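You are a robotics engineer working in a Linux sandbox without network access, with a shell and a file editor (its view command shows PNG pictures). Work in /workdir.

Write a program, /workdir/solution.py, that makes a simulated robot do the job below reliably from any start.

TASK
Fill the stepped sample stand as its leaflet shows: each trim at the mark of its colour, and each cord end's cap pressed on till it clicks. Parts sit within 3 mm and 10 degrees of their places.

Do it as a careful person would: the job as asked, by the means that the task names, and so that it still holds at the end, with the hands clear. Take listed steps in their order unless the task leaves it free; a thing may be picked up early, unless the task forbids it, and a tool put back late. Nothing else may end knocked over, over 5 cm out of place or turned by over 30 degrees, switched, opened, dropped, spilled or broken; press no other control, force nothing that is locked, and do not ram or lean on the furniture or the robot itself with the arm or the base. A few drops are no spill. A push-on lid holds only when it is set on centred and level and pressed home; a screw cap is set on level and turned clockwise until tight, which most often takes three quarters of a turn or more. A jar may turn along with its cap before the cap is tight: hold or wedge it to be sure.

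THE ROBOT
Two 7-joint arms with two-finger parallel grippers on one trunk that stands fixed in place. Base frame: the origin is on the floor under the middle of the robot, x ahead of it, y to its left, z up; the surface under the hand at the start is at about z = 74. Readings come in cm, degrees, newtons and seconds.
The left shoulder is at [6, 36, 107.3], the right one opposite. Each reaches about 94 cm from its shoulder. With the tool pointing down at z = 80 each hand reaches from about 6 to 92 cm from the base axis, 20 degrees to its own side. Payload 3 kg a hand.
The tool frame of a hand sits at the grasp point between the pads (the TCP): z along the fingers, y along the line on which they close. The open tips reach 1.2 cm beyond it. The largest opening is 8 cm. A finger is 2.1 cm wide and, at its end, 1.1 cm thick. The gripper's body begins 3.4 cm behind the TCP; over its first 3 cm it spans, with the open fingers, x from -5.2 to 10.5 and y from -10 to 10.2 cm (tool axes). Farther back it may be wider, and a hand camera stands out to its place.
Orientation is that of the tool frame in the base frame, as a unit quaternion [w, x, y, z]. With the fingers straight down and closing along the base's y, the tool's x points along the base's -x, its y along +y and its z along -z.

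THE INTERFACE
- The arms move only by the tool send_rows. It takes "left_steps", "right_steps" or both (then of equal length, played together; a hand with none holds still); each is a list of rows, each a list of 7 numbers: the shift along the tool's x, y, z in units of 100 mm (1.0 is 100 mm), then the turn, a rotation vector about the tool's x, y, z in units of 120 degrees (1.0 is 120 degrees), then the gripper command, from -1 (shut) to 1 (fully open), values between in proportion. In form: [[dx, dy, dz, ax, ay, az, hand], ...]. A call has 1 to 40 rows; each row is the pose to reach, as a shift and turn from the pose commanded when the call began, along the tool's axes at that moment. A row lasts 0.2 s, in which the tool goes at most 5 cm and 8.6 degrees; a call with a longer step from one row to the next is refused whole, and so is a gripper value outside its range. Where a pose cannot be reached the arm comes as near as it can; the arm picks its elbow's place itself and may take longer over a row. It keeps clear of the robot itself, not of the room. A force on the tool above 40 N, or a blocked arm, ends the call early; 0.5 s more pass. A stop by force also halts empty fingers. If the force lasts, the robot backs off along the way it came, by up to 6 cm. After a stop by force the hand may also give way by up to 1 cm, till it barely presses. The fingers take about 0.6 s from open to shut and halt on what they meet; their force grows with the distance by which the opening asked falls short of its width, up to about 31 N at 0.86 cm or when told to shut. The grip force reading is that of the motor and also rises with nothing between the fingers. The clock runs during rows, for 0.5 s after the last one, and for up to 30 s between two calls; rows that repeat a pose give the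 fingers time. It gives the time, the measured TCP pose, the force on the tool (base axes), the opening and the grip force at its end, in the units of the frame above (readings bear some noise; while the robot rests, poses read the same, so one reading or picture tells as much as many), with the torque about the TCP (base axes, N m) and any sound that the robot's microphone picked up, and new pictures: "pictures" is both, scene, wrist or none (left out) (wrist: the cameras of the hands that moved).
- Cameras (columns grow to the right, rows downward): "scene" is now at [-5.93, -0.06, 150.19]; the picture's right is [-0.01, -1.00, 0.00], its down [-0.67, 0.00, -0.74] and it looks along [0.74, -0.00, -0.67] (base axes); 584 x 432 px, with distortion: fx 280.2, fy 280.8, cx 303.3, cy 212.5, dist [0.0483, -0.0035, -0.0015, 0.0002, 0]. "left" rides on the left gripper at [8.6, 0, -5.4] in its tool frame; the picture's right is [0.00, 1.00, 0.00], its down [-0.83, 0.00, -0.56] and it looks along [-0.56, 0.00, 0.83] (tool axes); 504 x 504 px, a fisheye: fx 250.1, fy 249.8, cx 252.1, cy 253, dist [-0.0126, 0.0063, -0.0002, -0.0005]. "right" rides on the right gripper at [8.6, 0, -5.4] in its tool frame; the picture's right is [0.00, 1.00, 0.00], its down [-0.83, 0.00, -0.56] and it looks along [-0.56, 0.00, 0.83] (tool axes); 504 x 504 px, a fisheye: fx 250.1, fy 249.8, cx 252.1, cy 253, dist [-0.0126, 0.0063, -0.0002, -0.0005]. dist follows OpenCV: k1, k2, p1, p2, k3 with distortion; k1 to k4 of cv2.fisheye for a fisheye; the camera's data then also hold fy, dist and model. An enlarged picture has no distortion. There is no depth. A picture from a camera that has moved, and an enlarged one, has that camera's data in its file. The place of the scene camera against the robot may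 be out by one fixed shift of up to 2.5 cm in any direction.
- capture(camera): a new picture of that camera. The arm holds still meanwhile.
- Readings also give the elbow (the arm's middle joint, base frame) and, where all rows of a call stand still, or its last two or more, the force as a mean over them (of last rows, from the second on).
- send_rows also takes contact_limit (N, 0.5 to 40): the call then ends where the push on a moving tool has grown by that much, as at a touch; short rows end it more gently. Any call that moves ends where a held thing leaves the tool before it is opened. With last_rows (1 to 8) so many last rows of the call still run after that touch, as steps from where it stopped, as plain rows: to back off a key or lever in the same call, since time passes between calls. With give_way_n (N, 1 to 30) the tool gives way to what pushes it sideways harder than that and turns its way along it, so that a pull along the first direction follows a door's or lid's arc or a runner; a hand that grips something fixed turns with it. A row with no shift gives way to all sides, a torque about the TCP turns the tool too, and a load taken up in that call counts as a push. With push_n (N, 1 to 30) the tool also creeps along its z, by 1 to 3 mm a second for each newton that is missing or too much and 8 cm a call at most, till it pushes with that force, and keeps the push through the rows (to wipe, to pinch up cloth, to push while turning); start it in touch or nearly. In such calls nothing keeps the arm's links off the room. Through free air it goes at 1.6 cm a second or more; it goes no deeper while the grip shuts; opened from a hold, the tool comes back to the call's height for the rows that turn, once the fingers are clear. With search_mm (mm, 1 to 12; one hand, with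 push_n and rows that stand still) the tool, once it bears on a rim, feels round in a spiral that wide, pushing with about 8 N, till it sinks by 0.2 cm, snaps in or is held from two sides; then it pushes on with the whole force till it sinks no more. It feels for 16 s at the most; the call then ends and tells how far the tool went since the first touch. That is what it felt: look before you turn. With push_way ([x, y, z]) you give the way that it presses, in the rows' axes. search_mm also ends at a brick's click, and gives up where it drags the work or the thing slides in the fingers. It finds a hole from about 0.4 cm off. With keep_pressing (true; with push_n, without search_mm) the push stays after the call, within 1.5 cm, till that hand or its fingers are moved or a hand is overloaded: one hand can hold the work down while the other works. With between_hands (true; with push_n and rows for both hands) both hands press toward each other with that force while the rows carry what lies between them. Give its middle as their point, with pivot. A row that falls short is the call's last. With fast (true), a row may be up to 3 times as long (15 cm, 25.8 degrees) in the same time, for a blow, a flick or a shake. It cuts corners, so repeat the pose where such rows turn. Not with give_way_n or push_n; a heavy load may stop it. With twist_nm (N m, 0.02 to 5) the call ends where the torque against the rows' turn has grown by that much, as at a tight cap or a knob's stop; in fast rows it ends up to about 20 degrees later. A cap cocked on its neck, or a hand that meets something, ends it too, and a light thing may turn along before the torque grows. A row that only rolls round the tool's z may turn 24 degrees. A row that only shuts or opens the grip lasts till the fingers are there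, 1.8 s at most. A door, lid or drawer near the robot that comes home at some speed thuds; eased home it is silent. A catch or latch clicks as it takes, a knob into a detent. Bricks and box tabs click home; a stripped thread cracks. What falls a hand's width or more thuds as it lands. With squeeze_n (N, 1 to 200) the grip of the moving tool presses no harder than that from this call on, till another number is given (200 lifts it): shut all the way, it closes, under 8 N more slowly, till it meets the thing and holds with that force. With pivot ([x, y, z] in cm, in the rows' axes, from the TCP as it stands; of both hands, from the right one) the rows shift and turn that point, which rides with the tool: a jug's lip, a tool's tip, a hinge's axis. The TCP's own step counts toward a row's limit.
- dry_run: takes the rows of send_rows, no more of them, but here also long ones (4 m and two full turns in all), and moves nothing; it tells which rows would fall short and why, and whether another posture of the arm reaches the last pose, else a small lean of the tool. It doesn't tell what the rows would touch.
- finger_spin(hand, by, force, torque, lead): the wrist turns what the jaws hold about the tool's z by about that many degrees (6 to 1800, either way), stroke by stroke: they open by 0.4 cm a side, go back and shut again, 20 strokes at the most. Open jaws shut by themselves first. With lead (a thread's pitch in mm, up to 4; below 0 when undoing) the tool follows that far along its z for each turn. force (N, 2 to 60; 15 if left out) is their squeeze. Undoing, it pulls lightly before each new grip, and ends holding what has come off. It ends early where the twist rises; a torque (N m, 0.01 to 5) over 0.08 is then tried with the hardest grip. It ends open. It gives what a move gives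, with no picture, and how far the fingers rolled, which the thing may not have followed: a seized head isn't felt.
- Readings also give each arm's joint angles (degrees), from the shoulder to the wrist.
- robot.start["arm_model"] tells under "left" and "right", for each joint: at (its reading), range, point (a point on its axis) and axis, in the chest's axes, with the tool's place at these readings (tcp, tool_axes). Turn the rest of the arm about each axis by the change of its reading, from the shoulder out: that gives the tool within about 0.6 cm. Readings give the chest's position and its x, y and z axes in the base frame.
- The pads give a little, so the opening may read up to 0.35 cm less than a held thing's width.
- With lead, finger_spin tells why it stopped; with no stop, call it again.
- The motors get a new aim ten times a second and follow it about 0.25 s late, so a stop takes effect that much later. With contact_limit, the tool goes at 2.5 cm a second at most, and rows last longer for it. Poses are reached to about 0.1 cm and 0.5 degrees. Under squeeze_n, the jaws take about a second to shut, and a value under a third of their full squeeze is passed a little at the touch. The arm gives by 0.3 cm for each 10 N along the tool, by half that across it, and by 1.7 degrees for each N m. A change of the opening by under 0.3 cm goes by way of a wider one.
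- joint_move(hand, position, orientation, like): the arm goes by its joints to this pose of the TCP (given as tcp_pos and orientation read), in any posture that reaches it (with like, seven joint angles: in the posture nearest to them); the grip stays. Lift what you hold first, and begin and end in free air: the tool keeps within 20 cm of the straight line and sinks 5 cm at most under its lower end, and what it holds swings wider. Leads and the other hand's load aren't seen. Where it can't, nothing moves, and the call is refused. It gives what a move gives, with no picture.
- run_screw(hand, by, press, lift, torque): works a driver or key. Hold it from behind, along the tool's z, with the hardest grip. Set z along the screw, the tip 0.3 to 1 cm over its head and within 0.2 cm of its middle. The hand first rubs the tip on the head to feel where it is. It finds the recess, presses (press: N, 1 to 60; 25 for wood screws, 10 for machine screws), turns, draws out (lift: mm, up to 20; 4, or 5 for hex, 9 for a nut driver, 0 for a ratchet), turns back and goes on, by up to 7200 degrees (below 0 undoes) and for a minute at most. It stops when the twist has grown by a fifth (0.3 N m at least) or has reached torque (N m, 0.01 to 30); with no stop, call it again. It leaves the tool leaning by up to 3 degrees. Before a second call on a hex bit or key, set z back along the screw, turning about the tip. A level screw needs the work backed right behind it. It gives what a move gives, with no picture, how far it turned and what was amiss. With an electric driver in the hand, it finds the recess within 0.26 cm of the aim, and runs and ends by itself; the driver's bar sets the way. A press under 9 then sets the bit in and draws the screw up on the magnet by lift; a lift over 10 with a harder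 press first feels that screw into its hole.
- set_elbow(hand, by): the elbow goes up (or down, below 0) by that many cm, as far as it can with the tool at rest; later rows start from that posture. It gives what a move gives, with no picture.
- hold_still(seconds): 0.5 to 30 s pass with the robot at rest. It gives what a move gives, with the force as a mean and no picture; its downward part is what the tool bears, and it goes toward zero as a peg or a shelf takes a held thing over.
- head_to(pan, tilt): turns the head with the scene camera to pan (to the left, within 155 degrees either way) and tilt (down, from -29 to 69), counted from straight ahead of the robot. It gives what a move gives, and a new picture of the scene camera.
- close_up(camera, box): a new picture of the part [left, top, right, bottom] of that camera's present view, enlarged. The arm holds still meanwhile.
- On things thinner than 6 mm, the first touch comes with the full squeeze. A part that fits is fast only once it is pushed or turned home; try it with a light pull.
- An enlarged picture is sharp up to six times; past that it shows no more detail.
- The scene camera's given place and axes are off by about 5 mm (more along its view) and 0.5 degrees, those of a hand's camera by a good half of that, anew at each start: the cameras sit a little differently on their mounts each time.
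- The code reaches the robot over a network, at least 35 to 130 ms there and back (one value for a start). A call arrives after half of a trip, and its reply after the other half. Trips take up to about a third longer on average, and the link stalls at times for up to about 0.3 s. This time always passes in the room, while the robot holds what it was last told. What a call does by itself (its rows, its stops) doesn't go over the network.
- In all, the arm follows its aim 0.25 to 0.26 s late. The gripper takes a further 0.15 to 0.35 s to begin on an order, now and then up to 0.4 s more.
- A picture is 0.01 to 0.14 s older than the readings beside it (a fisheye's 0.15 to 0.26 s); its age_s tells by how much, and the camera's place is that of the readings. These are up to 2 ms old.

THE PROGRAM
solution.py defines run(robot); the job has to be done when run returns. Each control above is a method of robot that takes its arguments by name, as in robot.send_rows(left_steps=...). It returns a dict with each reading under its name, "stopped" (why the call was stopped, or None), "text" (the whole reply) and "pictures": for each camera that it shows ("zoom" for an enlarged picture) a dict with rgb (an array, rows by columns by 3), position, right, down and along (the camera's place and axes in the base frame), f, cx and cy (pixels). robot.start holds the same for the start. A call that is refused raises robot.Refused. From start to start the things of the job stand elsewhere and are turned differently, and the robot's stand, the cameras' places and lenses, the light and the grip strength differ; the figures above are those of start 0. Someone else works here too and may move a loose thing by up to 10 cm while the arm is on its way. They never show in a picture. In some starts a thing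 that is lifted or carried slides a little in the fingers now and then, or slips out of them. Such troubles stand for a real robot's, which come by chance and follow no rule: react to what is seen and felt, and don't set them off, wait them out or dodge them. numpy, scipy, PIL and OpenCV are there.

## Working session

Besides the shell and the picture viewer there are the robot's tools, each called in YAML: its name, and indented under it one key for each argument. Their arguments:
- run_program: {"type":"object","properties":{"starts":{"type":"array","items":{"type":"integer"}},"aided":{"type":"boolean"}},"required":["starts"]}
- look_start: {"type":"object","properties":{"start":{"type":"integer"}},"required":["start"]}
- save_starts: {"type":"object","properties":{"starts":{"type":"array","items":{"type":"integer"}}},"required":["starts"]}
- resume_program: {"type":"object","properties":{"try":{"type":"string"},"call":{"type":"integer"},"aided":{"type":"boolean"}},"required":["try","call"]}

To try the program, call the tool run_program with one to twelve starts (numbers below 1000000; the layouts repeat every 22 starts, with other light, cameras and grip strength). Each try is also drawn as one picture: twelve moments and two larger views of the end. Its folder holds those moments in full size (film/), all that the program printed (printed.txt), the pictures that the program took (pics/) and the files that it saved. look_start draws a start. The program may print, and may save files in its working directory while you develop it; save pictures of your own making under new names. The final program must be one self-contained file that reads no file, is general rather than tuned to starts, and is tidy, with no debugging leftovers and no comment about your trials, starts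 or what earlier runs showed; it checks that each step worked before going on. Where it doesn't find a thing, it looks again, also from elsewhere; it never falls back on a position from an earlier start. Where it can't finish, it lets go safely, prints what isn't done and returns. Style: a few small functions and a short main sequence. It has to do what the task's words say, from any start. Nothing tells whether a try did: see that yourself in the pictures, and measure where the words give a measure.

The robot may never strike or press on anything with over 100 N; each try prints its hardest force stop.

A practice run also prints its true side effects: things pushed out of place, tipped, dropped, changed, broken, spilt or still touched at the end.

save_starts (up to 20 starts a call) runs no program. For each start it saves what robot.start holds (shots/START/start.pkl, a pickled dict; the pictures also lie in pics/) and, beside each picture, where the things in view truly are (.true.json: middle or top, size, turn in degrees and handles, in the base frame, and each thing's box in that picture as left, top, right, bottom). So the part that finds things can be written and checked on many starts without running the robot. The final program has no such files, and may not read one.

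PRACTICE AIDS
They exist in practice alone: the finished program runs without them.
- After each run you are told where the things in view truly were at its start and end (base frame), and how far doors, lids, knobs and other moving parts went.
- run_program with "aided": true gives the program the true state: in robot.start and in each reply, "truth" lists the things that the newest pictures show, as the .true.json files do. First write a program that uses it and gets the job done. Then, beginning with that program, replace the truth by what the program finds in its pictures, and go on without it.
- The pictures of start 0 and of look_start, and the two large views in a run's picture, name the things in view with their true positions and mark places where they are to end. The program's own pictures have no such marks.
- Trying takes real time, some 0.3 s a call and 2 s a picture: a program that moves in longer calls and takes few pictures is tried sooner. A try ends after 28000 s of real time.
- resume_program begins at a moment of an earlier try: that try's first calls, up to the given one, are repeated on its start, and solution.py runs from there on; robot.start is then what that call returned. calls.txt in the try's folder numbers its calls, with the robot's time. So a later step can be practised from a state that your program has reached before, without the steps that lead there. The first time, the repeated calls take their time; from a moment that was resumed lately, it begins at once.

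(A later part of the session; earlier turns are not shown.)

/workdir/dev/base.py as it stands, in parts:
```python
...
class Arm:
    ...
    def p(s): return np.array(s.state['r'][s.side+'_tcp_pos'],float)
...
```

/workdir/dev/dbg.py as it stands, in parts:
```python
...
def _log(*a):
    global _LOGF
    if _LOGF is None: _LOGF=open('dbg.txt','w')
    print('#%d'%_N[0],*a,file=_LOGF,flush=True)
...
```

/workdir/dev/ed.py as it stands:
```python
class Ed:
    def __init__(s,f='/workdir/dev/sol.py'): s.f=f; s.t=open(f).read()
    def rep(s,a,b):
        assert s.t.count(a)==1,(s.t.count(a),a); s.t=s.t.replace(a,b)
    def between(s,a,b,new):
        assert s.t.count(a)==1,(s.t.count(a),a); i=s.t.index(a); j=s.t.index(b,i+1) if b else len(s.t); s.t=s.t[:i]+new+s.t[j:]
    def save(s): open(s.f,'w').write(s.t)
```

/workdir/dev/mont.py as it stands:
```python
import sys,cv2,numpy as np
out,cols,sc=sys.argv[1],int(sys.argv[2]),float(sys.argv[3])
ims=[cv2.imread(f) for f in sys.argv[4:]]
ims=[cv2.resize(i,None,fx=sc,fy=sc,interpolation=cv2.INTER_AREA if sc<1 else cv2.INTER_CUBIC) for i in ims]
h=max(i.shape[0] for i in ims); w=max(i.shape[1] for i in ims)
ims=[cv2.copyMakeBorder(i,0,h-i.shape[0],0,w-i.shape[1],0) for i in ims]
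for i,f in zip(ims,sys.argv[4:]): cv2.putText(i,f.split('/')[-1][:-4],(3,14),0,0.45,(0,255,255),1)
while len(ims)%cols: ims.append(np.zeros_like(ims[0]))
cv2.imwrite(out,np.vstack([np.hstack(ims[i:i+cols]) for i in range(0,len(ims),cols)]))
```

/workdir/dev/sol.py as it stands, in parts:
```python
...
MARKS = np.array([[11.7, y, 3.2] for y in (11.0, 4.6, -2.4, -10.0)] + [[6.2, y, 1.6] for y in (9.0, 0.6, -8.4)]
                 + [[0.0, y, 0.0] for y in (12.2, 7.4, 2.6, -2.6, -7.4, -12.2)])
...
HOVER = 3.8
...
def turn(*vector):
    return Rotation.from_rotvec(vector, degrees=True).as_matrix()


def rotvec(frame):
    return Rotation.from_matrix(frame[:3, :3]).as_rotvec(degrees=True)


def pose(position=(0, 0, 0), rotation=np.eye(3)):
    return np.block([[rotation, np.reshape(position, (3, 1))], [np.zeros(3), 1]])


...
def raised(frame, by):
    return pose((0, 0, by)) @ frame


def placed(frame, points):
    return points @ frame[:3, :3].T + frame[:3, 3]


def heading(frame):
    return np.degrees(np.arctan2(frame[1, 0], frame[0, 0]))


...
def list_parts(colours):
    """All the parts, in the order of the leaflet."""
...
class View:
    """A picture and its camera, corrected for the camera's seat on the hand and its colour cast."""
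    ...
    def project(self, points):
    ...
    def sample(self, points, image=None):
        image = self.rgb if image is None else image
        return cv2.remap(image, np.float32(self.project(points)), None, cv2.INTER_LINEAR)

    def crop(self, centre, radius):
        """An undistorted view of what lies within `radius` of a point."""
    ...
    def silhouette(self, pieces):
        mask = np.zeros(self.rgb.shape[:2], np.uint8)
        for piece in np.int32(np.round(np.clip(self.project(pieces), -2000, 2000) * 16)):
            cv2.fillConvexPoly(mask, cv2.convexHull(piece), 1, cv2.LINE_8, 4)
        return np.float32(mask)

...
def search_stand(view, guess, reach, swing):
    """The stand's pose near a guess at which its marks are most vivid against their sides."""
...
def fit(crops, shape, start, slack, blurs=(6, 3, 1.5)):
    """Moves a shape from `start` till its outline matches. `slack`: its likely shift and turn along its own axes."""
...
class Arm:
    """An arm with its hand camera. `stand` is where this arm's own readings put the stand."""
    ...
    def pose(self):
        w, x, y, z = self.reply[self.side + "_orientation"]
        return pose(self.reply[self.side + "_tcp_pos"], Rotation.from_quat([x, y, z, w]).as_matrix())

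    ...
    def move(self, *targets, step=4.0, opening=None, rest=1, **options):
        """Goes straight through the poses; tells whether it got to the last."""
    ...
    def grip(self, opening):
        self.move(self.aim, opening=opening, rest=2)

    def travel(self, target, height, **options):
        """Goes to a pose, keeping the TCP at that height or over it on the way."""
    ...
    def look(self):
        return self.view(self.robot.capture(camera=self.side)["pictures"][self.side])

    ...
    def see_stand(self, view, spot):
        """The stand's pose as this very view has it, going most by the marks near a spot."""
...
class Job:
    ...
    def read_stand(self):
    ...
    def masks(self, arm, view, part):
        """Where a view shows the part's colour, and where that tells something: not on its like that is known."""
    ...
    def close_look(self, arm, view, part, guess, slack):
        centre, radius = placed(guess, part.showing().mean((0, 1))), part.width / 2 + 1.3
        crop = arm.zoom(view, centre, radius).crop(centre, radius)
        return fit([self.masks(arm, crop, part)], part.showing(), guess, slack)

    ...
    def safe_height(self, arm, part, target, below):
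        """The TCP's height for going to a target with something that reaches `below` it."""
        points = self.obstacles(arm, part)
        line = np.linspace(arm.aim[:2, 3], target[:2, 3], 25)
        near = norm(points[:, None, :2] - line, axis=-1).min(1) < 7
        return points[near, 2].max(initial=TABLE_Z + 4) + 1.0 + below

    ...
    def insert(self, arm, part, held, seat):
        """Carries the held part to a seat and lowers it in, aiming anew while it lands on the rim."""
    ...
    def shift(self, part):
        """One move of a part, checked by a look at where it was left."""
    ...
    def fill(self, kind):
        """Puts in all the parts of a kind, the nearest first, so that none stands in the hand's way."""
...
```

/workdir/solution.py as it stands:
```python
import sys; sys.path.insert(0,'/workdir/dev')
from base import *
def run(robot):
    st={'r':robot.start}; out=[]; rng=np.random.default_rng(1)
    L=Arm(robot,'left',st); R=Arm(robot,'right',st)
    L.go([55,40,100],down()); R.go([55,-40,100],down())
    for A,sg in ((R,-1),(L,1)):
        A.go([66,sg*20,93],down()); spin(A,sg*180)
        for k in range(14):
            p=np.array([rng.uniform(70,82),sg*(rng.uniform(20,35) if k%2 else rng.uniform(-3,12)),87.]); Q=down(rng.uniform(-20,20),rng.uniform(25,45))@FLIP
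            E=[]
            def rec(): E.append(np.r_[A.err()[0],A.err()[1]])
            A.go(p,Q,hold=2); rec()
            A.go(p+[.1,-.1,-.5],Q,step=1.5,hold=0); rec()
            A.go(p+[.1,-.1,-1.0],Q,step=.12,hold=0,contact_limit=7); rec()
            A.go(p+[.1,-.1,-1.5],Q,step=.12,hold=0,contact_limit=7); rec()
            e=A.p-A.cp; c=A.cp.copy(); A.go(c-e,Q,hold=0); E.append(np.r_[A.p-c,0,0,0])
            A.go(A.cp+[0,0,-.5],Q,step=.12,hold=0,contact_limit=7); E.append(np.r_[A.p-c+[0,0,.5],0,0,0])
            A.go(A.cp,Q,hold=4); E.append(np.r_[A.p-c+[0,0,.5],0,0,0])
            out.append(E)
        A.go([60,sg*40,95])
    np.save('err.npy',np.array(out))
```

run_program:
  starts: [0,1]

```text
start 0: the program ran to its end; ended at 299 s after 204 calls; force stops 0; side effects: none; picture: runs/013_start0/film.png
truly, at the start (base frame, cm): d-ring middle [67.8, 25.7, 76.2], turned -69.0 degrees; d-ring middle [74.7, 36.5, 76.3], turned -69.0 degrees; d-ring middle [82.3, 31.3, 76.4], turned -69.0 degrees; d-ring middle [65.0, 32.8, 76.6], turned -69.0 degrees; strap slider middle [77.5, 29.4, 76.3], turned -69.0 degrees; strap slider middle [69.9, 34.6, 76.3], turned -69.0 degrees; strap slider middle [79.6, 38.4, 76.3], turned -69.0 degrees; cord end bell middle [80.9, -34.7, 76.2], turned -106.0 degrees; cord end bell middle [83.7, -24.7, 76.2], turned -106.0 degrees; cord end bell middle [82.3, -29.7, 76.2], turned -106.0 degrees; cord bead middle [67.4, -11.2, 75.1], turned -85.0 degrees; cord bead middle [67.9, -3.3, 75.1], turned -69.0 degrees; cord bead middle [64.3, 1.5, 75.1], turned -128.0 degrees; cord end cap middle [76.2, -27.9, 75.8], turned -106.0 degrees; cord end cap middle [74.7, -32.9, 75.8], turned -106.0 degrees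; cord end cap middle [77.6, -22.9, 75.8], turned -106.0 degrees
truly, at the end (base frame, cm): d-ring middle [67.8, 25.7, 76.2], turned -69.0 degrees; d-ring middle [74.7, 36.5, 76.3], turned -69.0 degrees; d-ring middle [82.3, 31.3, 76.4], turned -69.0 degrees; d-ring middle [65.0, 32.8, 76.6], turned -69.0 degrees; strap slider middle [77.5, 29.4, 76.3], turned -69.0 degrees; strap slider middle [69.9, 34.6, 76.3], turned -69.0 degrees; strap slider middle [79.6, 38.4, 76.3], turned -69.0 degrees; cord end bell middle [80.9, -34.7, 76.2], turned -106.0 degrees; cord end bell middle [83.7, -24.7, 76.2], turned -106.0 degrees; cord end bell middle [82.3, -29.7, 76.2], turned -106.0 degrees; cord bead middle [67.4, -11.2, 75.1], turned -85.0 degrees; cord bead middle [67.9, -3.3, 75.1], turned -69.0 degrees; cord bead middle [64.3, 1.5, 75.1], turned -128.0 degrees; cord end cap middle [76.2, -27.9, 75.8], turned -106.0 degrees; cord end cap middle [74.7, -32.9, 75.8], turned -106.0 degrees; cord end cap middle [77.6, -22.9, 75.8], turned -106.0 degrees

start 1: the program ran to its end; ended at 303 s after 204 calls; force stops 0; side effects: none; picture: runs/013_start1/film.png
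truly, at the start (base frame, cm): d-ring middle [67.9, 31.9, 76.2], turned -103.0 degrees; d-ring middle [79.8, 36.9, 76.3], turned -103.0 degrees; d-ring middle [83.1, 28.3, 76.4], turned -103.0 degrees; d-ring middle [69.7, 39.3, 76.6], turned -103.0 degrees; strap slider middle [78.1, 29.5, 76.3], turned -103.0 degrees; strap slider middle [74.8, 38.1, 76.3], turned -103.0 degrees; strap slider middle [84.9, 35.7, 76.3], turned -103.0 degrees; cord end bell middle [77.6, -31.5, 76.2], turned -83.0 degrees; cord end bell middle [76.3, -21.2, 76.2], turned -83.0 degrees; cord end bell middle [76.9, -26.4, 76.2], turned -83.0 degrees; cord bead middle [62.3, 5.5, 75.1], turned -104.0 degrees; cord bead middle [65.0, 12.2, 75.1], turned -71.0 degrees; cord bead middle [66.9, -4.5, 75.1], turned -93.0 degrees; cord end cap middle [70.6, -27.2, 75.8], turned -83.0 degrees; cord end cap middle [71.2, -32.3, 75.8], turned -83.0 degrees; cord end cap middle [69.9, -22.0, 75.8], turned -83.0 degrees
truly, at the end (base frame, cm): d-ring middle [67.9, 31.9, 76.2], turned -103.0 degrees; d-ring middle [79.8, 36.9, 76.3], turned -103.0 degrees; d-ring middle [83.1, 28.3, 76.4], turned -103.0 degrees; d-ring middle [69.7, 39.3, 76.6], turned -103.0 degrees; strap slider middle [78.1, 29.5, 76.3], turned -103.0 degrees; strap slider middle [74.8, 38.1, 76.3], turned -103.0 degrees; strap slider middle [84.9, 35.7, 76.3], turned -103.0 degrees; cord end bell middle [77.6, -31.5, 76.2], turned -83.0 degrees; cord end bell middle [76.3, -21.2, 76.2], turned -83.0 degrees; cord end bell middle [76.9, -26.4, 76.2], turned -83.0 degrees; cord bead middle [62.3, 5.5, 75.1], turned -104.0 degrees; cord bead middle [65.0, 12.2, 75.1], turned -71.0 degrees; cord bead middle [66.9, -4.5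, 75.1], turned -93.0 degrees; cord end cap middle [70.6, -27.2, 75.8], turned -83.0 degrees; cord end cap middle [71.2, -32.3, 75.8], turned -83.0 degrees; cord end cap middle [69.9, -22.0, 75.8], turned -83.0 degrees
```

```bash
cd /workdir/runs; python3 - <<'E'
import numpy as np
np.set_printoptions(precision=2,suppress=True,linewidth=200)
for s in (0,1):
    E=np.load(f'013_start{s}/err.npy')
    for nm,e in(('R',E[:14]),('L',E[14:])):
        print(s,nm,'mean',e.mean(0)[[0,2],:3].ravel(),'rms xy by stage',np.sqrt((e[...,:2]**2).mean((0,2))),'z',np.sqrt((e[...,2]**2).mean(0)))
E=np.concatenate([np.load(f'013_start{s}/err.npy') for s in(0,1)])
print(np.corrcoef(E[...,:2].transpose(1,0,2).reshape(7,-1)))
for e in E[:8]: print((e[:,:3].T*100).round().astype(int).tolist())
E
```

```text
0 R mean [ 0.04  0.03  0.05  0.05 -0.02  0.03] rms xy by stage [0.14 0.12 0.07 0.07 0.05 0.08 0.08] z [0.17 0.13 0.07 0.05 0.04 0.08 0.08]
0 L mean [-0.03  0.01 -0.03 -0.03 -0.02 -0.02] rms xy by stage [0.2  0.14 0.05 0.06 0.06 0.08 0.08] z [0.15 0.1  0.05 0.07 0.06 0.11 0.11]
1 R mean [-0.04 -0.05  0.04  0.02 -0.03  0.04] rms xy by stage [0.11 0.09 0.05 0.04 0.06 0.06 0.06] z [0.14 0.12 0.06 0.06 0.04 0.05 0.05]
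1 L mean [-0.03  0.02 -0.01 -0.02  0.01 -0.02] rms xy by stage [0.12 0.09 0.06 0.04 0.04 0.05 0.05] z [0.11 0.1  0.06 0.06 0.04 0.06 0.07]
[[ 1.    0.89  0.44  0.07  0.04 -0.02 -0.02]
 [ 0.89  1.    0.5   0.13  0.07 -0.09 -0.1 ]
 [ 0.44  0.5   1.    0.19  0.03 -0.05 -0.05]
 [ 0.07  0.13  0.19  1.   -0.43 -0.68 -0.68]
 [ 0.04  0.07  0.03 -0.43  1.    0.34  0.35]
 [-0.02 -0.09 -0.05 -0.68  0.34  1.    0.99]
 [-0.02 -0.1  -0.05 -0.68  0.35  0.99  1.  ]]
[[7, 8, 10, -1, 0, 1, 0], [10, 1, -10, -5, 5, 5, 4], [1, 5, -2, -4, -4, 5, 4]]
[[11, 10, 9, 6, 4, -1, -1], [1, 1, -5, 1, 0, 7, 6], [-1, 9, 6, 5, -4, -4, -3]]
[[0, -10, -1, -1, 1, -2, -1], [-3, -4, -7, -5, 5, 3, 2], [27, 25, -1, -4, -5, -6, -6]]
[[8, 10, 10, -6, 6, 9, 9], [14, 11, 9, -2, -2, 5, 4], [8, 3, -1, -4, 10, -18, -17]]
[[4, -2, 6, 10, -1, -15, -14], [-7, -10, -6, -2, 0, 0, 1], [4, 9, 4, 0, 0, 3, 4]]
[[17, 20, 13, 4, 5, 1, 1], [8, 5, 3, 15, -10, -18, -18], [-23, -16, 0, 0, 1, -6, -4]]
[[12, 20, 8, 13, -3, -11, -10], [-17, -11, -11, 4, -11, 6, 5], [-11, -3, -1, -2, -1, 3, 5]]
[[-18, -17, 4, 3, 5, -6, -5], [-1, 8, -1, 0, -4, -6, -8], [22, 18, -4, -9, 6, 13, 15]]
```

```bash
cd /workdir && python3 - <<'E'
import sys; sys.path.insert(0,'dev')
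from ed import Ed
e=Ed()
e.between('''        stopped, line = self.reply["stopped"]''','''    def grip(''','''        stopped, line = self.reply["stopped"], ways[-1][:3, 3]
        if stopped and "row's line" in stopped and norm(rotvec(ways[-1])) < 0.5:
            got = (inv(self.aim) @ self.pose)[:3, 3]
            self.aim, self.trust = self.aim @ pose(line * (got @ line) / (line @ line + 1e-9)), min(self.trust, 15)
        elif stopped or "push_n" in options or "give_way_n" in options:
            self.aim, self.trust = self.pose, 2
        elif norm(line) < 0.01:
            self.aim = path[-1]
        else:
            error = inv(path[-1]) @ self.pose
            weight = 8 if len(path) > 6 and norm(path[-1][:3, 3] - path[-7][:3, 3]) < 1 else 1
            lost = norm(error[:3, 3]) > 0.8 or norm(rotvec(error)) > 1.5
            self.trust = weight + (0 if lost else min(self.trust, 50))
            self.aim = path[-1] @ pose(error[:3, 3] * weight / self.trust, turn(*rotvec(error) * weight / self.trust))
        return not stopped

''')
e.rep("(2.0, 0, 0), 0.7, 0.75)","(2.0, 0, 0), 0.7, 0.95)")
e.rep("(2.0, 0, 0), 0.7, 1.0)","(2.0, 0, 0), 0.7, 1.1)")
e.rep('''        arm.move(raised(target, HOVER - 0.3), rest=0)
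        reached = arm.move(target, step=0.3, contact_limit=7)
''','''        arm.move(raised(target, HOVER - 0.3), rest=0)
        reached = arm.move(raised(target, 1.2), target, step=(0.3, 0.12), rest=0, contact_limit=7)
''')
e.rep("        for target in targets:\n","        for target, step in zip(targets, np.broadcast_to(step, len(targets))):\n")
e.rep("arm.move(raised(arm.aim, 1.2), step=0.5, rest=0)","arm.move(raised(arm.aim, 1.2), step=0.15, rest=0)")
e.save()
E
cat > dev/exp1.py <<'E'

import os
def _ins(self,arm,part,held,seat):
    arm.move(raised(arm.aim,1.2),step=0.15,rest=0)
    st=int(os.getcwd().split('start')[-1].split('/')[0]) if 'start' in os.getcwd() else 0
    if part.kind=='cap': trials=[[('C',(.25,0))],[('B',(0,.2))],[('A',(.12,0))]][sum(p.done for p in self.parts if p.kind=='cap')]+[('C',(0,0))]
    elif any(p.done for p in self.parts if p.kind==part.kind): trials=[('C',(0,0))]
    else: trials=[(m,o) for o in ((.15,0),(-.15,0),(0,.18),(.3,0),(-.3,.1)) for m in 'ABC']+[('C',(0,0))]
    for n,(m,o) in enumerate(trials):
        target=arm.stand@seat@inv(held); below=target[2,3]-(arm.stand@seat)[2,3]
        hover=pose((0 if part.flat else -3,0,part.entry+.8))@target
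        arm.travel(hover,self.safe_height(arm,part,hover,below) if n==0 else 0,rest=2)
        view=arm.look(); goal=arm.see_stand(view,target[:3,3])@seat
        frame,score=self.close_look(arm,view,part,arm.pose@held,(0.3,0.05,0.03,1,4,1)); held=inv(arm.pose)@frame
        target=goal@inv(held); arm.heard=''; T=pose((*o,0))@target
        arm.move(raised(T,part.entry+1.0),raised(T,part.entry+.25),step=(1.5,.08),rest=0); e0=arm.pose[:3,3]-raised(target,part.entry+.25)[:3,3]; t0=_T[0]
        try:
            if m=='A': arm.move(raised(T,-.5),step=.1,rest=0,contact_limit=16)
            if m=='B': arm.move(raised(T,-.5),step=.1,rest=0,contact_limit=12,give_way_n=2)
            if m=='C': arm.move(arm.aim,rest=2,push_n=12,search_mm=5,push_way=(arm.aim[:3,:3].T@[0,0,-1]).tolist())
        except arm.robot.Refused as ex: _log('REFUSED',ex)
        _log('TRIAL',part,m,o,'from',e0[:2],'end',arm.pose[:3,3]-target[:3,3],'rot',rotvec(inv(target)@arm.pose).round(1),'F',np.array(arm.reply[arm.side+'_ft_force']),'%.1fs'%(_T[0]-t0),arm.heard)
        if m=='C' and n<6: _log('TEXT',[l for l in arm.reply['text'].splitlines() if not l.startswith(('left_','right_','chest','head','t:','truth'))])
        if n==len(trials)-1 or 'snap' in arm.heard: return goal
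        arm.move(raised(arm.aim,part.entry+.8),step=.15,rest=0)
Job.insert=_ins
def _run(robot):
    job=Job(robot); job.read_stand()
    k=int(round(robot.start['left_tcp_pos'][0]*100))
    st=int(os.path.basename(os.getcwd()).split('start')[-1]); _log('st',st)
    def do(kind,col): p=[p for p in job.parts if p.kind==kind and p.colour==col][0]; job.shift(p)
    if st==0: do('D-ring','green')
    if st==1: do('slider','orange')
    if st==2: do('bead','orange')
    if st==3: job.fill('bell'); job.fill('cap')
E
cat dev/sol.py dev/dbg.py dev/exp1.py > solution.py
```

```text
(no output)
```

run_program:
  starts: [0,1,2,3]
  aided: true

```text
start 0: the program ran to its end; ended at 271 s after 138 calls; force stops 0; side effects: none; picture: runs/014_start0/film.png
truly, at the start (base frame, cm): d-ring middle [67.8, 25.7, 76.2], turned -69.0 degrees; d-ring middle [74.7, 36.5, 76.3], turned -69.0 degrees; d-ring middle [82.3, 31.3, 76.4], turned -69.0 degrees; d-ring middle [65.0, 32.8, 76.6], turned -69.0 degrees; strap slider middle [77.5, 29.4, 76.3], turned -69.0 degrees; strap slider middle [69.9, 34.6, 76.3], turned -69.0 degrees; strap slider middle [79.6, 38.4, 76.3], turned -69.0 degrees; cord end bell middle [80.9, -34.7, 76.2], turned -106.0 degrees; cord end bell middle [83.7, -24.7, 76.2], turned -106.0 degrees; cord end bell middle [82.3, -29.7, 76.2], turned -106.0 degrees; cord bead middle [67.4, -11.2, 75.1], turned -85.0 degrees; cord bead middle [67.9, -3.3, 75.1], turned -69.0 degrees; cord bead middle [64.3, 1.5, 75.1], turned -128.0 degrees; cord end cap middle [76.2, -27.9, 75.8], turned -106.0 degrees; cord end cap middle [74.7, -32.9, 75.8], turned -106.0 degrees; cord end cap middle [77.6, -22.9, 75.8], turned -106.0 degrees
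truly, at the end (base frame, cm): d-ring middle [67.8, 25.7, 76.2], turned -69.0 degrees; d-ring middle [82.3, 31.3, 76.4], turned -69.0 degrees; d-ring middle [82.9, -6.4, 78.9], turned -91.0 degrees; strap slider middle [77.5, 29.5, 76.3], turned -69.0 degrees; cord end bell middle [80.9, -34.7, 76.2], turned -106.0 degrees; cord end bell middle [83.7, -24.7, 76.2], turned -106.0 degrees; cord end bell middle [82.3, -29.7, 76.2], turned -106.0 degrees; cord bead middle [67.4, -11.2, 75.1], turned -85.0 degrees; cord bead middle [67.9, -3.3, 75.1], turned -69.0 degrees; cord bead middle [64.3, 1.5, 75.1], turned -128.0 degrees; cord end cap middle [76.2, -27.9, 75.8], turned -106.0 degrees; cord end cap middle [74.7, -32.9, 75.8], turned -106.0 degrees; cord end cap middle [77.6, -22.9, 75.8], turned -106.0 degrees; sample stand middle [82.3, 2.1, 76.7], turned -91.0 degrees; cord end board middle [79.2, -28.8, 74.7], turned -106.0 degrees; leaflet middle [105.2, 0.1, 87.3], turned -90.0 degrees

start 1: the program ran to its end; ended at 257 s after 138 calls; force stops 0; side effects: none; picture: runs/014_start1/film.png
truly, at the start (base frame, cm): d-ring middle [67.9, 31.9, 76.2], turned -103.0 degrees; d-ring middle [79.8, 36.9, 76.3], turned -103.0 degrees; d-ring middle [83.1, 28.3, 76.4], turned -103.0 degrees; d-ring middle [69.7, 39.3, 76.6], turned -103.0 degrees; strap slider middle [78.1, 29.5, 76.3], turned -103.0 degrees; strap slider middle [74.8, 38.1, 76.3], turned -103.0 degrees; strap slider middle [84.9, 35.7, 76.3], turned -103.0 degrees; cord end bell middle [77.6, -31.5, 76.2], turned -83.0 degrees; cord end bell middle [76.3, -21.2, 76.2], turned -83.0 degrees; cord end bell middle [76.9, -26.4, 76.2], turned -83.0 degrees; cord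 bead middle [62.3, 5.5, 75.1], turned -104.0 degrees; cord bead middle [65.0, 12.2, 75.1], turned -71.0 degrees; cord bead middle [66.9, -4.5, 75.1], turned -93.0 degrees; cord end cap middle [70.6, -27.2, 75.8], turned -83.0 degrees; cord end cap middle [71.2, -32.3, 75.8], turned -83.0 degrees; cord end cap middle [69.9, -22.0, 75.8], turned -83.0 degrees
truly, at the end (base frame, cm): d-ring middle [67.9, 31.9, 76.2], turned -103.0 degrees; d-ring middle [79.8, 36.9, 76.3], turned -103.0 degrees; d-ring middle [83.1, 28.3, 76.4], turned -103.0 degrees; d-ring middle [69.7, 39.3, 76.6], turned -103.0 degrees; strap slider middle [83.0, 10.9, 78.6], turned -90.0 degrees; strap slider middle [74.8, 38.1, 76.3], turned -103.0 degrees; strap slider middle [84.9, 35.7, 76.3], turned -103.0 degrees; cord end bell middle [77.6, -31.5, 76.2], turned -83.0 degrees; cord end bell middle [76.3, -21.2, 76.2], turned -83.0 degrees; cord end bell middle [76.9, -26.4, 76.2], turned -83.0 degrees; cord bead middle [62.3, 5.5, 75.1], turned -104.0 degrees; cord bead middle [65.0, 12.2, 75.1], turned -71.0 degrees; cord bead middle [66.9, -4.5, 75.1], turned -93.0 degrees; cord end cap middle [70.6, -27.2, 75.8], turned -83.0 degrees; cord end cap middle [71.2, -32.3, 75.8], turned -83.0 degrees; cord end cap middle [69.9, -22.0, 75.8], turned -83.0 degrees

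start 2: the program ran to its end; ended at 18 s after 10 calls; force stops 0; side effects: none; picture: runs/014_start2/film.png
truly, at the start (base frame, cm): d-ring middle [60.3, 24.5, 76.2], turned -87.0 degrees; d-ring middle [70.3, 32.6, 76.3], turned -87.0 degrees; d-ring middle [75.8, 25.3, 76.4], turned -87.0 degrees; d-ring middle [59.9, 32.1, 76.6], turned -87.0 degrees; strap slider middle [70.6, 25.0, 76.3], turned -87.0 degrees; strap slider middle [65.1, 32.4, 76.3], turned -87.0 degrees; strap slider middle [75.5, 32.9, 76.3], turned -87.0 degrees; cord end bell middle [71.2, -30.5, 76.2], turned -108.0 degrees; cord end bell middle [74.4, -20.6, 76.2], turned -108.0 degrees; cord end bell middle [72.8, -25.6, 76.2], turned -108.0 degrees; cord bead middle [62.2, -4.5, 75.1], turned -110.0 degrees; cord bead middle [65.4, 14.0, 75.1], turned -68.0 degrees; cord bead middle [65.0, 7.1, 75.1], turned -126.0 degrees; cord end cap middle [66.7, -23.6, 75.8], turned -108.0 degrees; cord end cap middle [65.1, -28.6, 75.8], turned -108.0 degrees; cord end cap middle [68.3, -18.7, 75.8], turned -108.0 degrees
truly, at the end (base frame, cm): d-ring middle [60.3, 24.5, 76.2], turned -87.0 degrees; d-ring middle [70.3, 32.6, 76.3], turned -87.0 degrees; d-ring middle [75.8, 25.3, 76.4], turned -87.0 degrees; d-ring middle [59.9, 32.1, 76.6], turned -87.0 degrees; strap slider middle [70.6, 25.0, 76.3], turned -87.0 degrees; strap slider middle [65.1, 32.4, 76.3], turned -87.0 degrees; strap slider middle [75.5, 32.9, 76.3], turned -87.0 degrees; cord end bell middle [71.2, -30.5, 76.2], turned -108.0 degrees; cord end bell middle [74.4, -20.6, 76.2], turned -108.0 degrees; cord end bell middle [72.8, -25.6, 76.2], turned -108.0 degrees; cord bead middle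 [62.2, -4.5, 75.1], turned -110.0 degrees; cord bead middle [65.4, 14.0, 75.1], turned -68.0 degrees; cord bead middle [65.0, 7.1, 75.1], turned -126.0 degrees; cord end cap middle [66.7, -23.6, 75.8], turned -108.0 degrees; cord end cap middle [65.1, -28.6, 75.8], turned -108.0 degrees; cord end cap middle [68.3, -18.7, 75.8], turned -108.0 degrees
EXC y: r=f(s,*a,**k)
           ~^^^^^^^^^^
  File "solution.py", line 363, in calibrate
    view, stand = self.find_stand()
                  ~~~~~~~~~~~~~~~^^
  File "solution.py", line 359, in find_stand
    raise Trouble("the stand is not to be seen")
<run_path>.Trouble: the stand is not to be seen

start 3: the program ran to its end; ended at 456 s after 236 calls; force stops 0; side effects: none; picture: runs/014_start3/film.png
truly, at the start (base frame, cm): d-ring middle [69.3, 34.7, 76.2], turned -120.0 degrees; d-ring middle [82.1, 36.0, 76.3], turned -120.0 degrees; d-ring middle [82.7, 26.9, 76.4], turned -120.0 degrees; d-ring middle [73.1, 41.3, 76.6], turned -120.0 degrees; strap slider middle [78.2, 29.5, 76.3], turned -120.0 degrees; strap slider middle [77.6, 38.7, 76.3], turned -120.0 degrees; strap slider middle [86.6, 33.4, 76.3], turned -120.0 degrees; cord end bell middle [82.2, -36.1, 76.2], turned -113.0 degrees; cord end bell middle [86.3, -26.5, 76.2], turned -113.0 degrees; cord end bell middle [84.3, -31.3, 76.2], turned -113.0 degrees; cord bead middle [65.4, -5.3, 75.1], turned -78.0 degrees; cord bead middle [67.3, 15.7, 75.1], turned -115.0 degrees; cord bead middle [66.1, -0.7, 75.1], turned -65.0 degrees; cord end cap middle [78.4, -28.8, 75.8], turned -113.0 degrees; cord end cap middle [76.3, -33.6, 75.8], turned -113.0 degrees; cord end cap middle [80.4, -24.0, 75.8], turned -113.0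 degrees
truly, at the end (base frame, cm): d-ring middle [69.3, 34.7, 76.2], turned -120.0 degrees; d-ring middle [82.1, 36.0, 76.3], turned -120.0 degrees; d-ring middle [82.7, 26.9, 76.4], turned -120.0 degrees; d-ring middle [73.1, 41.3, 76.6], turned -120.0 degrees; strap slider middle [78.2, 29.5, 76.3], turned -120.0 degrees; strap slider middle [77.6, 38.7, 76.3], turned -120.0 degrees; strap slider middle [86.6, 33.4, 76.3], turned -120.0 degrees; cord end bell middle [77.3, 14.0, 76.9], turned -91.0 degrees; cord end bell middle [77.4, 9.2, 76.9], turned -75.0 degrees; cord end bell middle [77.3, 4.4, 76.9], turned -119.0 degrees; cord bead middle [65.4, -5.3, 75.1], turned -78.0 degrees; cord bead middle [67.3, 15.7, 75.1], turned -115.0 degrees; cord bead middle [66.1, -0.7, 75.1], turned -65.0 degrees; cord end cap middle [77.3, 14.0, 78.6], turned -86.0 degrees; cord end cap middle [77.4, 9.2, 78.7], turned -117.0 degrees; cord end cap middle [77.3, 4.4, 78.6], turned -136.0 degrees
```

```bash
cd /workdir/runs; for s in 0 1 3; do grep -E "TRIAL|REFUSED" 014_start$s/dbg.txt | sed 's/  */ /g; s/TRIAL [a-z]* //; s/rot.*F/F/; s/^#[0-9]* //' | cut -c1-130; done; grep -h TEXT 014_start[03]/dbg.txt | cut -c1-700 | sed -n '1p;3p'; ls 014_start2/pics; rm -f /tmp/v.png; python3 ../dev/mont.py /tmp/v.png 4 0.7 $(ls 014_start2/pics/*right.png | tail -4)
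```

```text
D-ring A (0.15, 0) from [ 0.12 -0.01] end [ 0.15 -0.1 0.64] F [0.8 0.7 0.3] 3.5s 
D-ring B (0.15, 0) from [0.19 0.06] end [ 0.21 -0.04 0.66] F [ 0.9 -0.3 0.6] 2.9s 
D-ring C (0.15, 0) from [ 0.24 -0.02] end [-0.13 -0.04 -0.1 ] F [-1. 0.3 1.5] 6.0s 
D-ring A (-0.15, 0) from [-0.07 -0. ] end [-0.12 0.01 -0.11] F [-1. 1.3 4.8] 3.5s 
D-ring B (-0.15, 0) from [-0.19 -0.05] end [-0.12 -0.08 -0.12] F [-1.1 0.3 8.4] 3.6s 
D-ring C (-0.15, 0) from [-0.09 0.1 ] end [ 0.12 -0.03 -0.19] F [-0.9 -0.7 0.3] 6.5s 
D-ring A (0, 0.18) from [0.03 0.11] end [ 0.04 0.03 -0.2 ] F [ 2.3 -2.5 5.1] 3.6s 
D-ring B (0, 0.18) from [0.02 0.12] end [ 0.02 0.05 -0.21] F [-1.1 0.9 5.4] 3.6s 
D-ring C (0, 0.18) from [-0.09 0.22] end [ 0.03 0.02 -0.23] F [-0.3 -1.7 1. ] 2.7s 
D-ring A (0.3, 0) from [ 0.16 -0.06] end [ 0.25 -0.08 0.5 ] F [-0.4 0. 1.6] 3.9s 
D-ring B (0.3, 0) from [ 0.35 -0.03] end [ 0.35 -0.01 0.46] F [-1.1 0. 1. ] 3.2s 
D-ring C (0.3, 0) from [0.35 0.16] end [-0. 0.06 -0.22] F [ 1.1 -0.6 1.9] 5.0s 
D-ring A (-0.3, 0.1) from [-0.3 -0.02] end [-0.14 -0.08 0.42] F [ 0.2 1.5 13.4] 3.6s 
D-ring B (-0.3, 0.1) from [-0.2 0.16] end [-0.19 0.04 0.44] F [-0.6 0.1 0.7] 3.6s 
D-ring C (-0.3, 0.1) from [-0.24 0. ] end [-0.65 0.23 -0.24] F [-0.3 0.5 1. ] 6.5s 
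D-ring C (0, 0) from [-0.08 0.06] end [-0.16 0.16 -0.26] F [ 0.7 -1. 7.7] 17.7s 
slider A (0.15, 0) from [0.12 0.03] end [ 0.2 -0.02 0.66] F [-0.6 0. 2.3] 3.8s 
slider B (0.15, 0) from [ 0.08 -0.03] end [-0. -0.05 0.53] F [-0.5 -0.1 -0.4] 3.3s 
slider C (0.15, 0) from [ 0.13 -0.04] end [-0.1 -0.12 -0.1 ] F [0.3 0.7 0.6] 4.9s 
slider A (-0.15, 0) from [-0.15 -0.02] end [-0.11 -0.04 -0.08] F [-1.8 2.3 5.5] 3.6s 
slider B (-0.15, 0) from [-0.1 -0.05] end [-0.11 -0.02 -0.12] F [-1.5 0. 6.2] 3.6s 
slider C (-0.15, 0) from [-0.25 0.01] end [-0.05 -0.01 -0.12] F [-0.7 0.7 1. ] 6.3s 
slider A (0, 0.18) from [0.09 0.2 ] end [0.13 0.12 0.52] F [-2.9 0.6 15.3] 3.6s 
slider B (0, 0.18) from [-0.07 0.14] end [-0.05 0.14 0.51] F [-0.5 0. 0.4] 3.5s 
slider C (0, 0.18) from [0.06 0.16] end [-0.08 0.02 -0.16] F [-0.1 -0.2 -0.2] 3.8s 
slider A (0.3, 0) from [0.33 0.06] end [ 0.44 -0.06 0.56] F [-3.5 1.6 13.9] 3.6s 
slider B (0.3, 0) from [0.28 0.03] end [ 0.32 -0.04 0.53] F [0.5 0.1 0.7] 3.6s 
slider C (0.3, 0) from [ 0.3 -0.02] end [ 0.68 0.09 -0.19] F [ 0.5 -0.1 1.6] 6.9s 
slider A (-0.3, 0.1) from [-0.21 0.17] end [-0.14 0.02 0.39] F [ 2.4 -1. 11.5] 3.6s 
slider B (-0.3, 0.1) from [-0.34 0.07] end [-0.12 -0. -0.19] F [-1.2 -1.4 4.3] 3.6s 
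slider C (-0.3, 0.1) from [-0.26 0.13] end [-0.21 -0.02 -0.22] F [-0.4 -0.9 2.4] 3.1s 
slider C (0, 0) from [0.05 0.13] end [-0.17 0.03 -0.19] F [-0.5 0.5 1.1] 4.8s 
bell A (0.15, 0) from [0.19 0. ] end [0.25 0.12 0.6 ] F [-4.2 -2.4 14.1] 3.8s 
bell B (0.15, 0) from [0.15 0.06] end [0.07 0.09 0.55] F [-1.2 0.1 1.4] 3.4s 
bell C (0.15, 0) from [0.19 0.01] end [-0.13 -0.07 -0.08] F [-0.3 -1. 1.8] 5.7s 
bell A (-0.15, 0) from [-0.27 0.08] end [-0.17 0.02 -0.08] F [-2.6 -2.5 6.2] 4.0s 
bell B (-0.15, 0) from [-0.08 0.02] end [-0.17 -0.01 -0.07] F [ 0.2 -2.4 7.2] 3.8s 
bell C (-0.15, 0) from [-0.16 -0.06] end [-0.02 0.04 -0.16] F [ 0.1 -0.4 1.1] 7.7s 
bell A (0, 0.18) from [0.07 0.25] end [0.08 0.11 0.41] F [-4.8 -5.1 11.3] 3.8s 
bell B (0, 0.18) from [0.01 0.13] end [-0.07 0.06 -0.15] F [-1.4 -1.2 7.4] 3.8s 
bell C (0, 0.18) from [-0.07 0.17] end [-0.03 0.03 -0.14] F [ 1.3 -0.4 -0.2] 3.5s 
bell A (0.3, 0) from [ 0.29 -0.08] end [0.34 0.02 0.59] F [ 0.2 -0.2 1.4] 4.1s 
bell B (0.3, 0) from [ 0.31 -0.04] end [ 0.21 -0.01 0.51] F [-0.8 -0.4 0.9] 3.5s 
bell C (0.3, 0) from [0.25 0.03] end [ 0.18 0.09 -0.09] F [-1.3 -0.1 1.3] 4.5s 
bell A (-0.3, 0.1) from [-0.3 0.1] end [-0.27 0.08 0.55] F [ 1.4 -0.3 1.8] 4.1s 
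bell B (-0.3, 0.1) from [-0.33 0.13] end [-0.28 0.13 0.49] F [ 0.4 -1.8 1.5] 3.5s 
bell C (-0.3, 0.1) from [-0.2 0.1] end [ 0.17 0.12 -0.11] F [-0.7 -0.7 1.5] 7.5s 
bell C (0, 0) from [-0.04 0.05] end [ 0.11 -0.1 -0.15] F [-0.1 1. 0.3] 8.1s 
bell C (0, 0) from [0.12 0.03] end [0.11 0. 0.01] F [-0.3 -0.5 2.2] 3.2s 
bell C (0, 0) from [0.06 0.04] end [0.05 0.12 0.61] F [2. 0.2 1.4] 10.7s 
cap C (0.25, 0) from [0.36 0.02] end [ 0.29 -0.02 0.03] F [-0.3 -0.6 2.7] 3.7s 
cap C (0, 0) from [-0.06 -0.01] end [ 0.09 -0.02 -0.02] F [0.3 0.4 1.9] 4.0s 
cap B (0, 0.2) from [0.13 0.17] end [ 0.11 0.09 -0.06] F [-0.5 -1.3 6. ] 3.2s heard: snap
cap A (0.12, 0) from [ 0.2 -0.09] end [0.2 0.07 0.04] F [-3.5 -2.7 8.9] 3.3s 
cap C (0, 0) from [-0. 0.04] end [-0. 0.17 0. ] F [-1.1 -1.5 2.4] 5.7s heard: snap
#55 TEXT ["left joints allow a turn about the tool's z of: [110.0, -260.0]", 'the left tool went since the first touch: [-0.37, 0.07, -0.7]', 'stopped in row 3 (left hand): it sank and bears again, or is held from two sides; the commanded pose is now the measured one']
#56 TEXT ["right joints allow a turn about the tool's z of: [290.0, -100.0]", 'the right tool went since the first touch: [-0.32, -0.1, -0.63]', 'stopped in row 3 (right hand): it sank and bears again, or is held from two sides; the commanded pose is now the measured one']
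000_left.json
000_left.png
000_right.json
000_right.png
000_scene.json
000_scene.png
005_right.json
005_right.png
007_right.json
007_right.png
010_right.json
010_right.png
012_right.json
012_right.png
```

View /tmp/v.png

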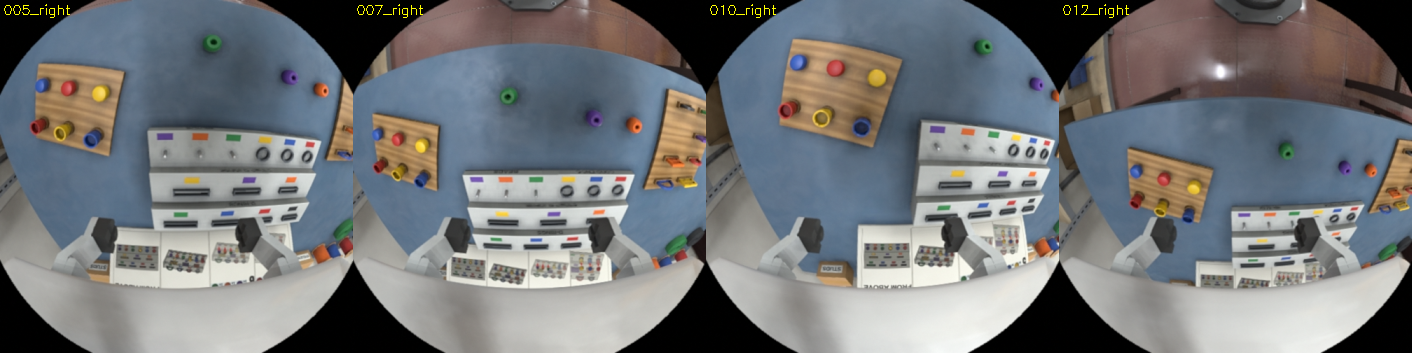

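```bash
cd /workdir; grep -B3 -A1 "end \[0.05 0.12 0.61" runs/014_start3/dbg.txt | cut -c1-330 | tail -3; grep -h "stop " runs/014_start[013]/dbg.txt | sed 's/.*hand): //; s/\[.*//' | sort | uniq -c
cat > /tmp/s2.py <<'E'
import sys; sys.path.insert(0,'/workdir/dev')
from sol import *
import json
np.set_printoptions(precision=2,suppress=True,linewidth=200)
p=json.load(open('runs/014_start2/pics/005_right.json')); p['rgb']=cv2.imread('runs/014_start2/pics/005_right.png')[...,::-1]
v=View(p); st=search_stand(v,pose((75,0,75.5)),14,21); print(st[:3,3],heading(st))
x, y = np.meshgrid(np.linspace(-0.88, 0.88, 45), np.linspace(-1.8, 1.8, 91), indexing="ij"); grid=np.stack([x,y,0*x],-1); o=[]
for mark in MARKS:
    patch=v.sample(placed(st,mark+grid)); ink, ground = np.median(patch[18:27, 35:56], (0, 1)), np.median(patch[:, [0, -1]], (0, 1)); c=ink-ground
    l=ndimage.label((patch-ground)@c>c@c/2)[0]; o.append(np.sqrt(12*grid[l==l[22,45]].var(0))[:2])
print(np.array(o).T)
E
python3 /tmp/s2.py
```

```text
#168    guard False [ 0.04  0.11 -0.45]
#168 TRIAL blue bell C (0, 0) from [0.06 0.04] end [0.05 0.12 0.61] rot [-0.3  0.5 -0.5] F [2.  0.2 1.4] 10.7s 
#168 TEXT ["right joints allow a turn about the tool's z of: [330.0, -70.0]", 'the right tool went since the first touch: [0.04, 0.02, -0.39]', 'stopped in row 3 (right hand): it sank and bears again, or is held from two sides; the commanded pose is now the measured one']
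      1 #208    stop right  
     14 F limit 
     22 it sank and bears again, or is held from two sides; cmd is now the measured one 
[74.75  1.6  75.5 ] 0.0
[[0.99 1.01 1.04 1.05 1.04 1.06 1.01 0.92 0.91 0.92 0.92 0.98 0.95]
 [2.07 2.05 2.07 2.08 2.07 2.09 2.01 2.03 2.09 2.03 2.08 2.07 2.07]]
```

```bash
cd /workdir; cat > dev/offl.py <<'E'
import sys; sys.path.insert(0,'/workdir/dev')
import sol; from sol import *
import pickle,glob,types
np.set_printoptions(precision=2,suppress=True,linewidth=200)
def load(pat):
    for f in sorted(glob.glob(pat+'/rec.pkl')):
        for r in pickle.load(open(f,'rb')): r['run']=f.split('/')[-2]; yield r
def scene(r):
    job=Job.__new__(Job); job.colours=r['colours']; job.parts=list_parts(r['colours']); part=job.parts[r['index']]; part.sunk=r['sunk']
    for p,o in zip([p for p in job.parts if p is not part],r['others']): p.pose=o[2]
    arm=Arm.__new__(Arm); arm.side=r['side']; arm.mount=r['mount']; arm.balance=r['balance']; arm.stand=r['stand']
    q=Rotation.from_matrix(r['tool'][:3,:3]).as_quat(); arm.reply={arm.side+'_tcp_pos':r['tool'][:3,3],arm.side+'_orientation':[q[3],*q[:3]],arm.side+'_finger_gap':r['gap']}
    view=arm.view({**r['pic'],'rgb':cv2.imdecode(r['pic']['rgb'],1)}); return job,arm,part,view
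E
cat > /tmp/h.py <<'E'
import sys; sys.path.insert(0,'/workdir/dev')
from offl import *
from scipy.spatial import cKDTree
def sil(self,pieces):
    h,w=self.rgb.shape[:2]; mask=np.zeros((3*h,3*w),np.uint8)
    for piece in np.int32(np.round((np.clip(self.project(pieces),-2000,2000)*3+1)*16)): cv2.fillConvexPoly(mask,cv2.convexHull(piece),255,cv2.LINE_8,4)
    return cv2.resize(mask,(w,h),interpolation=cv2.INTER_AREA)/np.float32(255)
def learn(view,mask,care):
    dist=cv2.distanceTransform(np.uint8(mask<0.5),cv2.DIST_L2,3)-cv2.distanceTransform(np.uint8(mask>=0.5),cv2.DIST_L2,3)
    rgb=np.sqrt(cv2.GaussianBlur(view.rgb,(0,0),0.6)); rgb=rgb-0.6*rgb.mean(2,keepdims=True); near=dist<16
    d=[cKDTree(rgb[m&(care>.9)][::2]).query(rgb[near],k=[8])[0][:,0] for m in (dist<-2,(dist>2.5)&near)]
    out=np.zeros(mask.shape,np.float32); out[near]=np.clip(2*d[1]/(d[0]+d[1]+1e-6)-.5,0,1); return out
R=[r for r in load('runs/012*') if r['tag']=='held' and r['truth']]
old=View.silhouette; tiles=[]
for name in ('old','exact','learn'):
    View.silhouette=old if name=='old' else sil; E={}
    for r in R:
        job,arm,part,view=scene(r); arm.stand=r['local']; g=r['guess']; c=placed(g,part.shape.mean((0,1))); crop=view.crop(c,part.width/2+1.3)
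        cr=job.masks(arm,crop,part); sl=(0.4,0.1,0.4,1.5,6,1.5); F,sc=fit([cr],part.shape,g,sl)
        if name=='learn':
            cr=(crop,learn(crop,crop.silhouette(placed(F,part.shape)),cr[2]),cr[2]); F,sc=fit([cr],part.shape,g,sl)
        mid=np.array([0,0,part.shape[...,2].max()/2]); e=placed(F,mid)-r['local'][:3,3]+[75,1.8,75.6]-r['truth']['centre']
        tilt=np.degrees(np.arccos(F[2,2]))
        E.setdefault((part.kind,part.colour),[]).append([*e,tilt-r['truth']['tilt'],sc])
    print(name)
    for k,v in sorted(E.items()): v=np.array(v); print('  ',k,len(v),v.mean(0),v.std(0)[:4])
E
time python3 /tmp/h.py
```

```text
old
   ('D-ring', 'black') 7 [-0.16  0.01 -0.25 -2.22  0.88] [0.07 0.03 0.13 1.46]
   ('D-ring', 'blue') 11 [-0.08 -0.12 -0.26 -1.24  0.92] [0.05 0.08 0.12 1.3 ]
   ('D-ring', 'green') 20 [-0.06 -0.03 -0.14 -0.27  0.91] [0.03 0.05 0.14 1.28]
   ('D-ring', 'red') 5 [-0.06 -0.   -0.07 -1.29  0.92] [0.04 0.06 0.08 0.94]
   ('bell', 'blue') 5 [-0.35  0.01 -0.44 -0.82  0.92] [0.06 0.01 0.07 1.67]
   ('bell', 'red') 12 [ -0.36  -0.01  -0.51 -22.05   0.92] [ 0.2   0.06  0.29 16.53]
   ('slider', 'orange') 2 [-0.07 -0.07 -0.22  0.47  0.96] [0.03 0.06 0.03 0.1 ]
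   ('slider', 'purple') 5 [-0.12 -0.03 -0.14 -0.27  0.96] [0.03 0.03 0.04 0.46]
   ('slider', 'yellow') 3 [-0.07 -0.02 -0.09  0.24  0.94] [0.03 0.05 0.08 1.28]
exact
   ('D-ring', 'black') 7 [-0.12  0.01 -0.19 -2.14  0.9 ] [0.1  0.03 0.12 1.64]
   ('D-ring', 'blue') 11 [-0.06 -0.11 -0.15 -1.23  0.91] [0.04 0.08 0.11 1.29]
   ('D-ring', 'green') 20 [-0.04 -0.03 -0.06 -0.44  0.91] [0.03 0.05 0.1  1.07]
   ('D-ring', 'red') 5 [-0.03 -0.01 -0.   -1.5   0.93] [0.03 0.05 0.05 1.03]
   ('bell', 'blue') 5 [-0.29  0.01 -0.34 -0.28  0.92] [0.02 0.01 0.02 1.35]
   ('bell', 'red') 12 [ -0.33  -0.01  -0.44 -20.62   0.92] [ 0.16  0.06  0.31 16.4 ]
   ('slider', 'orange') 2 [-0.04 -0.08 -0.16  0.45  0.96] [0.02 0.06 0.02 0.22]
   ('slider', 'purple') 5 [-0.08 -0.03 -0.08  0.16  0.96] [0.01 0.02 0.02 0.47]
   ('slider', 'yellow') 3 [-0.06 -0.02 -0.07  0.04  0.94] [0.03 0.05 0.08 1.03]
learn
   ('D-ring', 'black') 7 [-0.1   0.   -0.16 -2.3   0.91] [0.05 0.03 0.08 1.54]
   ('D-ring', 'blue') 11 [-0.05 -0.12 -0.22 -0.82  0.92] [0.03 0.08 0.08 1.32]
   ('D-ring', 'green') 20 [-0.04 -0.03 -0.08 -0.44  0.93] [0.03 0.05 0.07 0.42]
   ('D-ring', 'red') 5 [-0.09  0.   -0.13 -1.44  0.93] [0.04 0.05 0.05 0.96]
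   ('bell', 'blue') 5 [-0.29  0.01 -0.36 -0.13  0.92] [0.03 0.01 0.01 0.94]
   ('bell', 'red') 12 [ -0.37  -0.01  -0.5  -20.88   0.92] [ 0.19  0.06  0.32 16.2 ]
   ('slider', 'orange') 2 [-0.07 -0.07 -0.2   0.31  0.96] [0.02 0.06 0.02 0.18]
   ('slider', 'purple') 5 [-0.12 -0.03 -0.13  0.16  0.96] [0.02 0.02 0.02 0.51]
   ('slider', 'yellow') 3 [-0.07 -0.02 -0.17 -0.06  0.95] [0.03 0.05 0.07 0.38]
real	0m39.785s
user	1m17.189s
sys	0m0.395s
```

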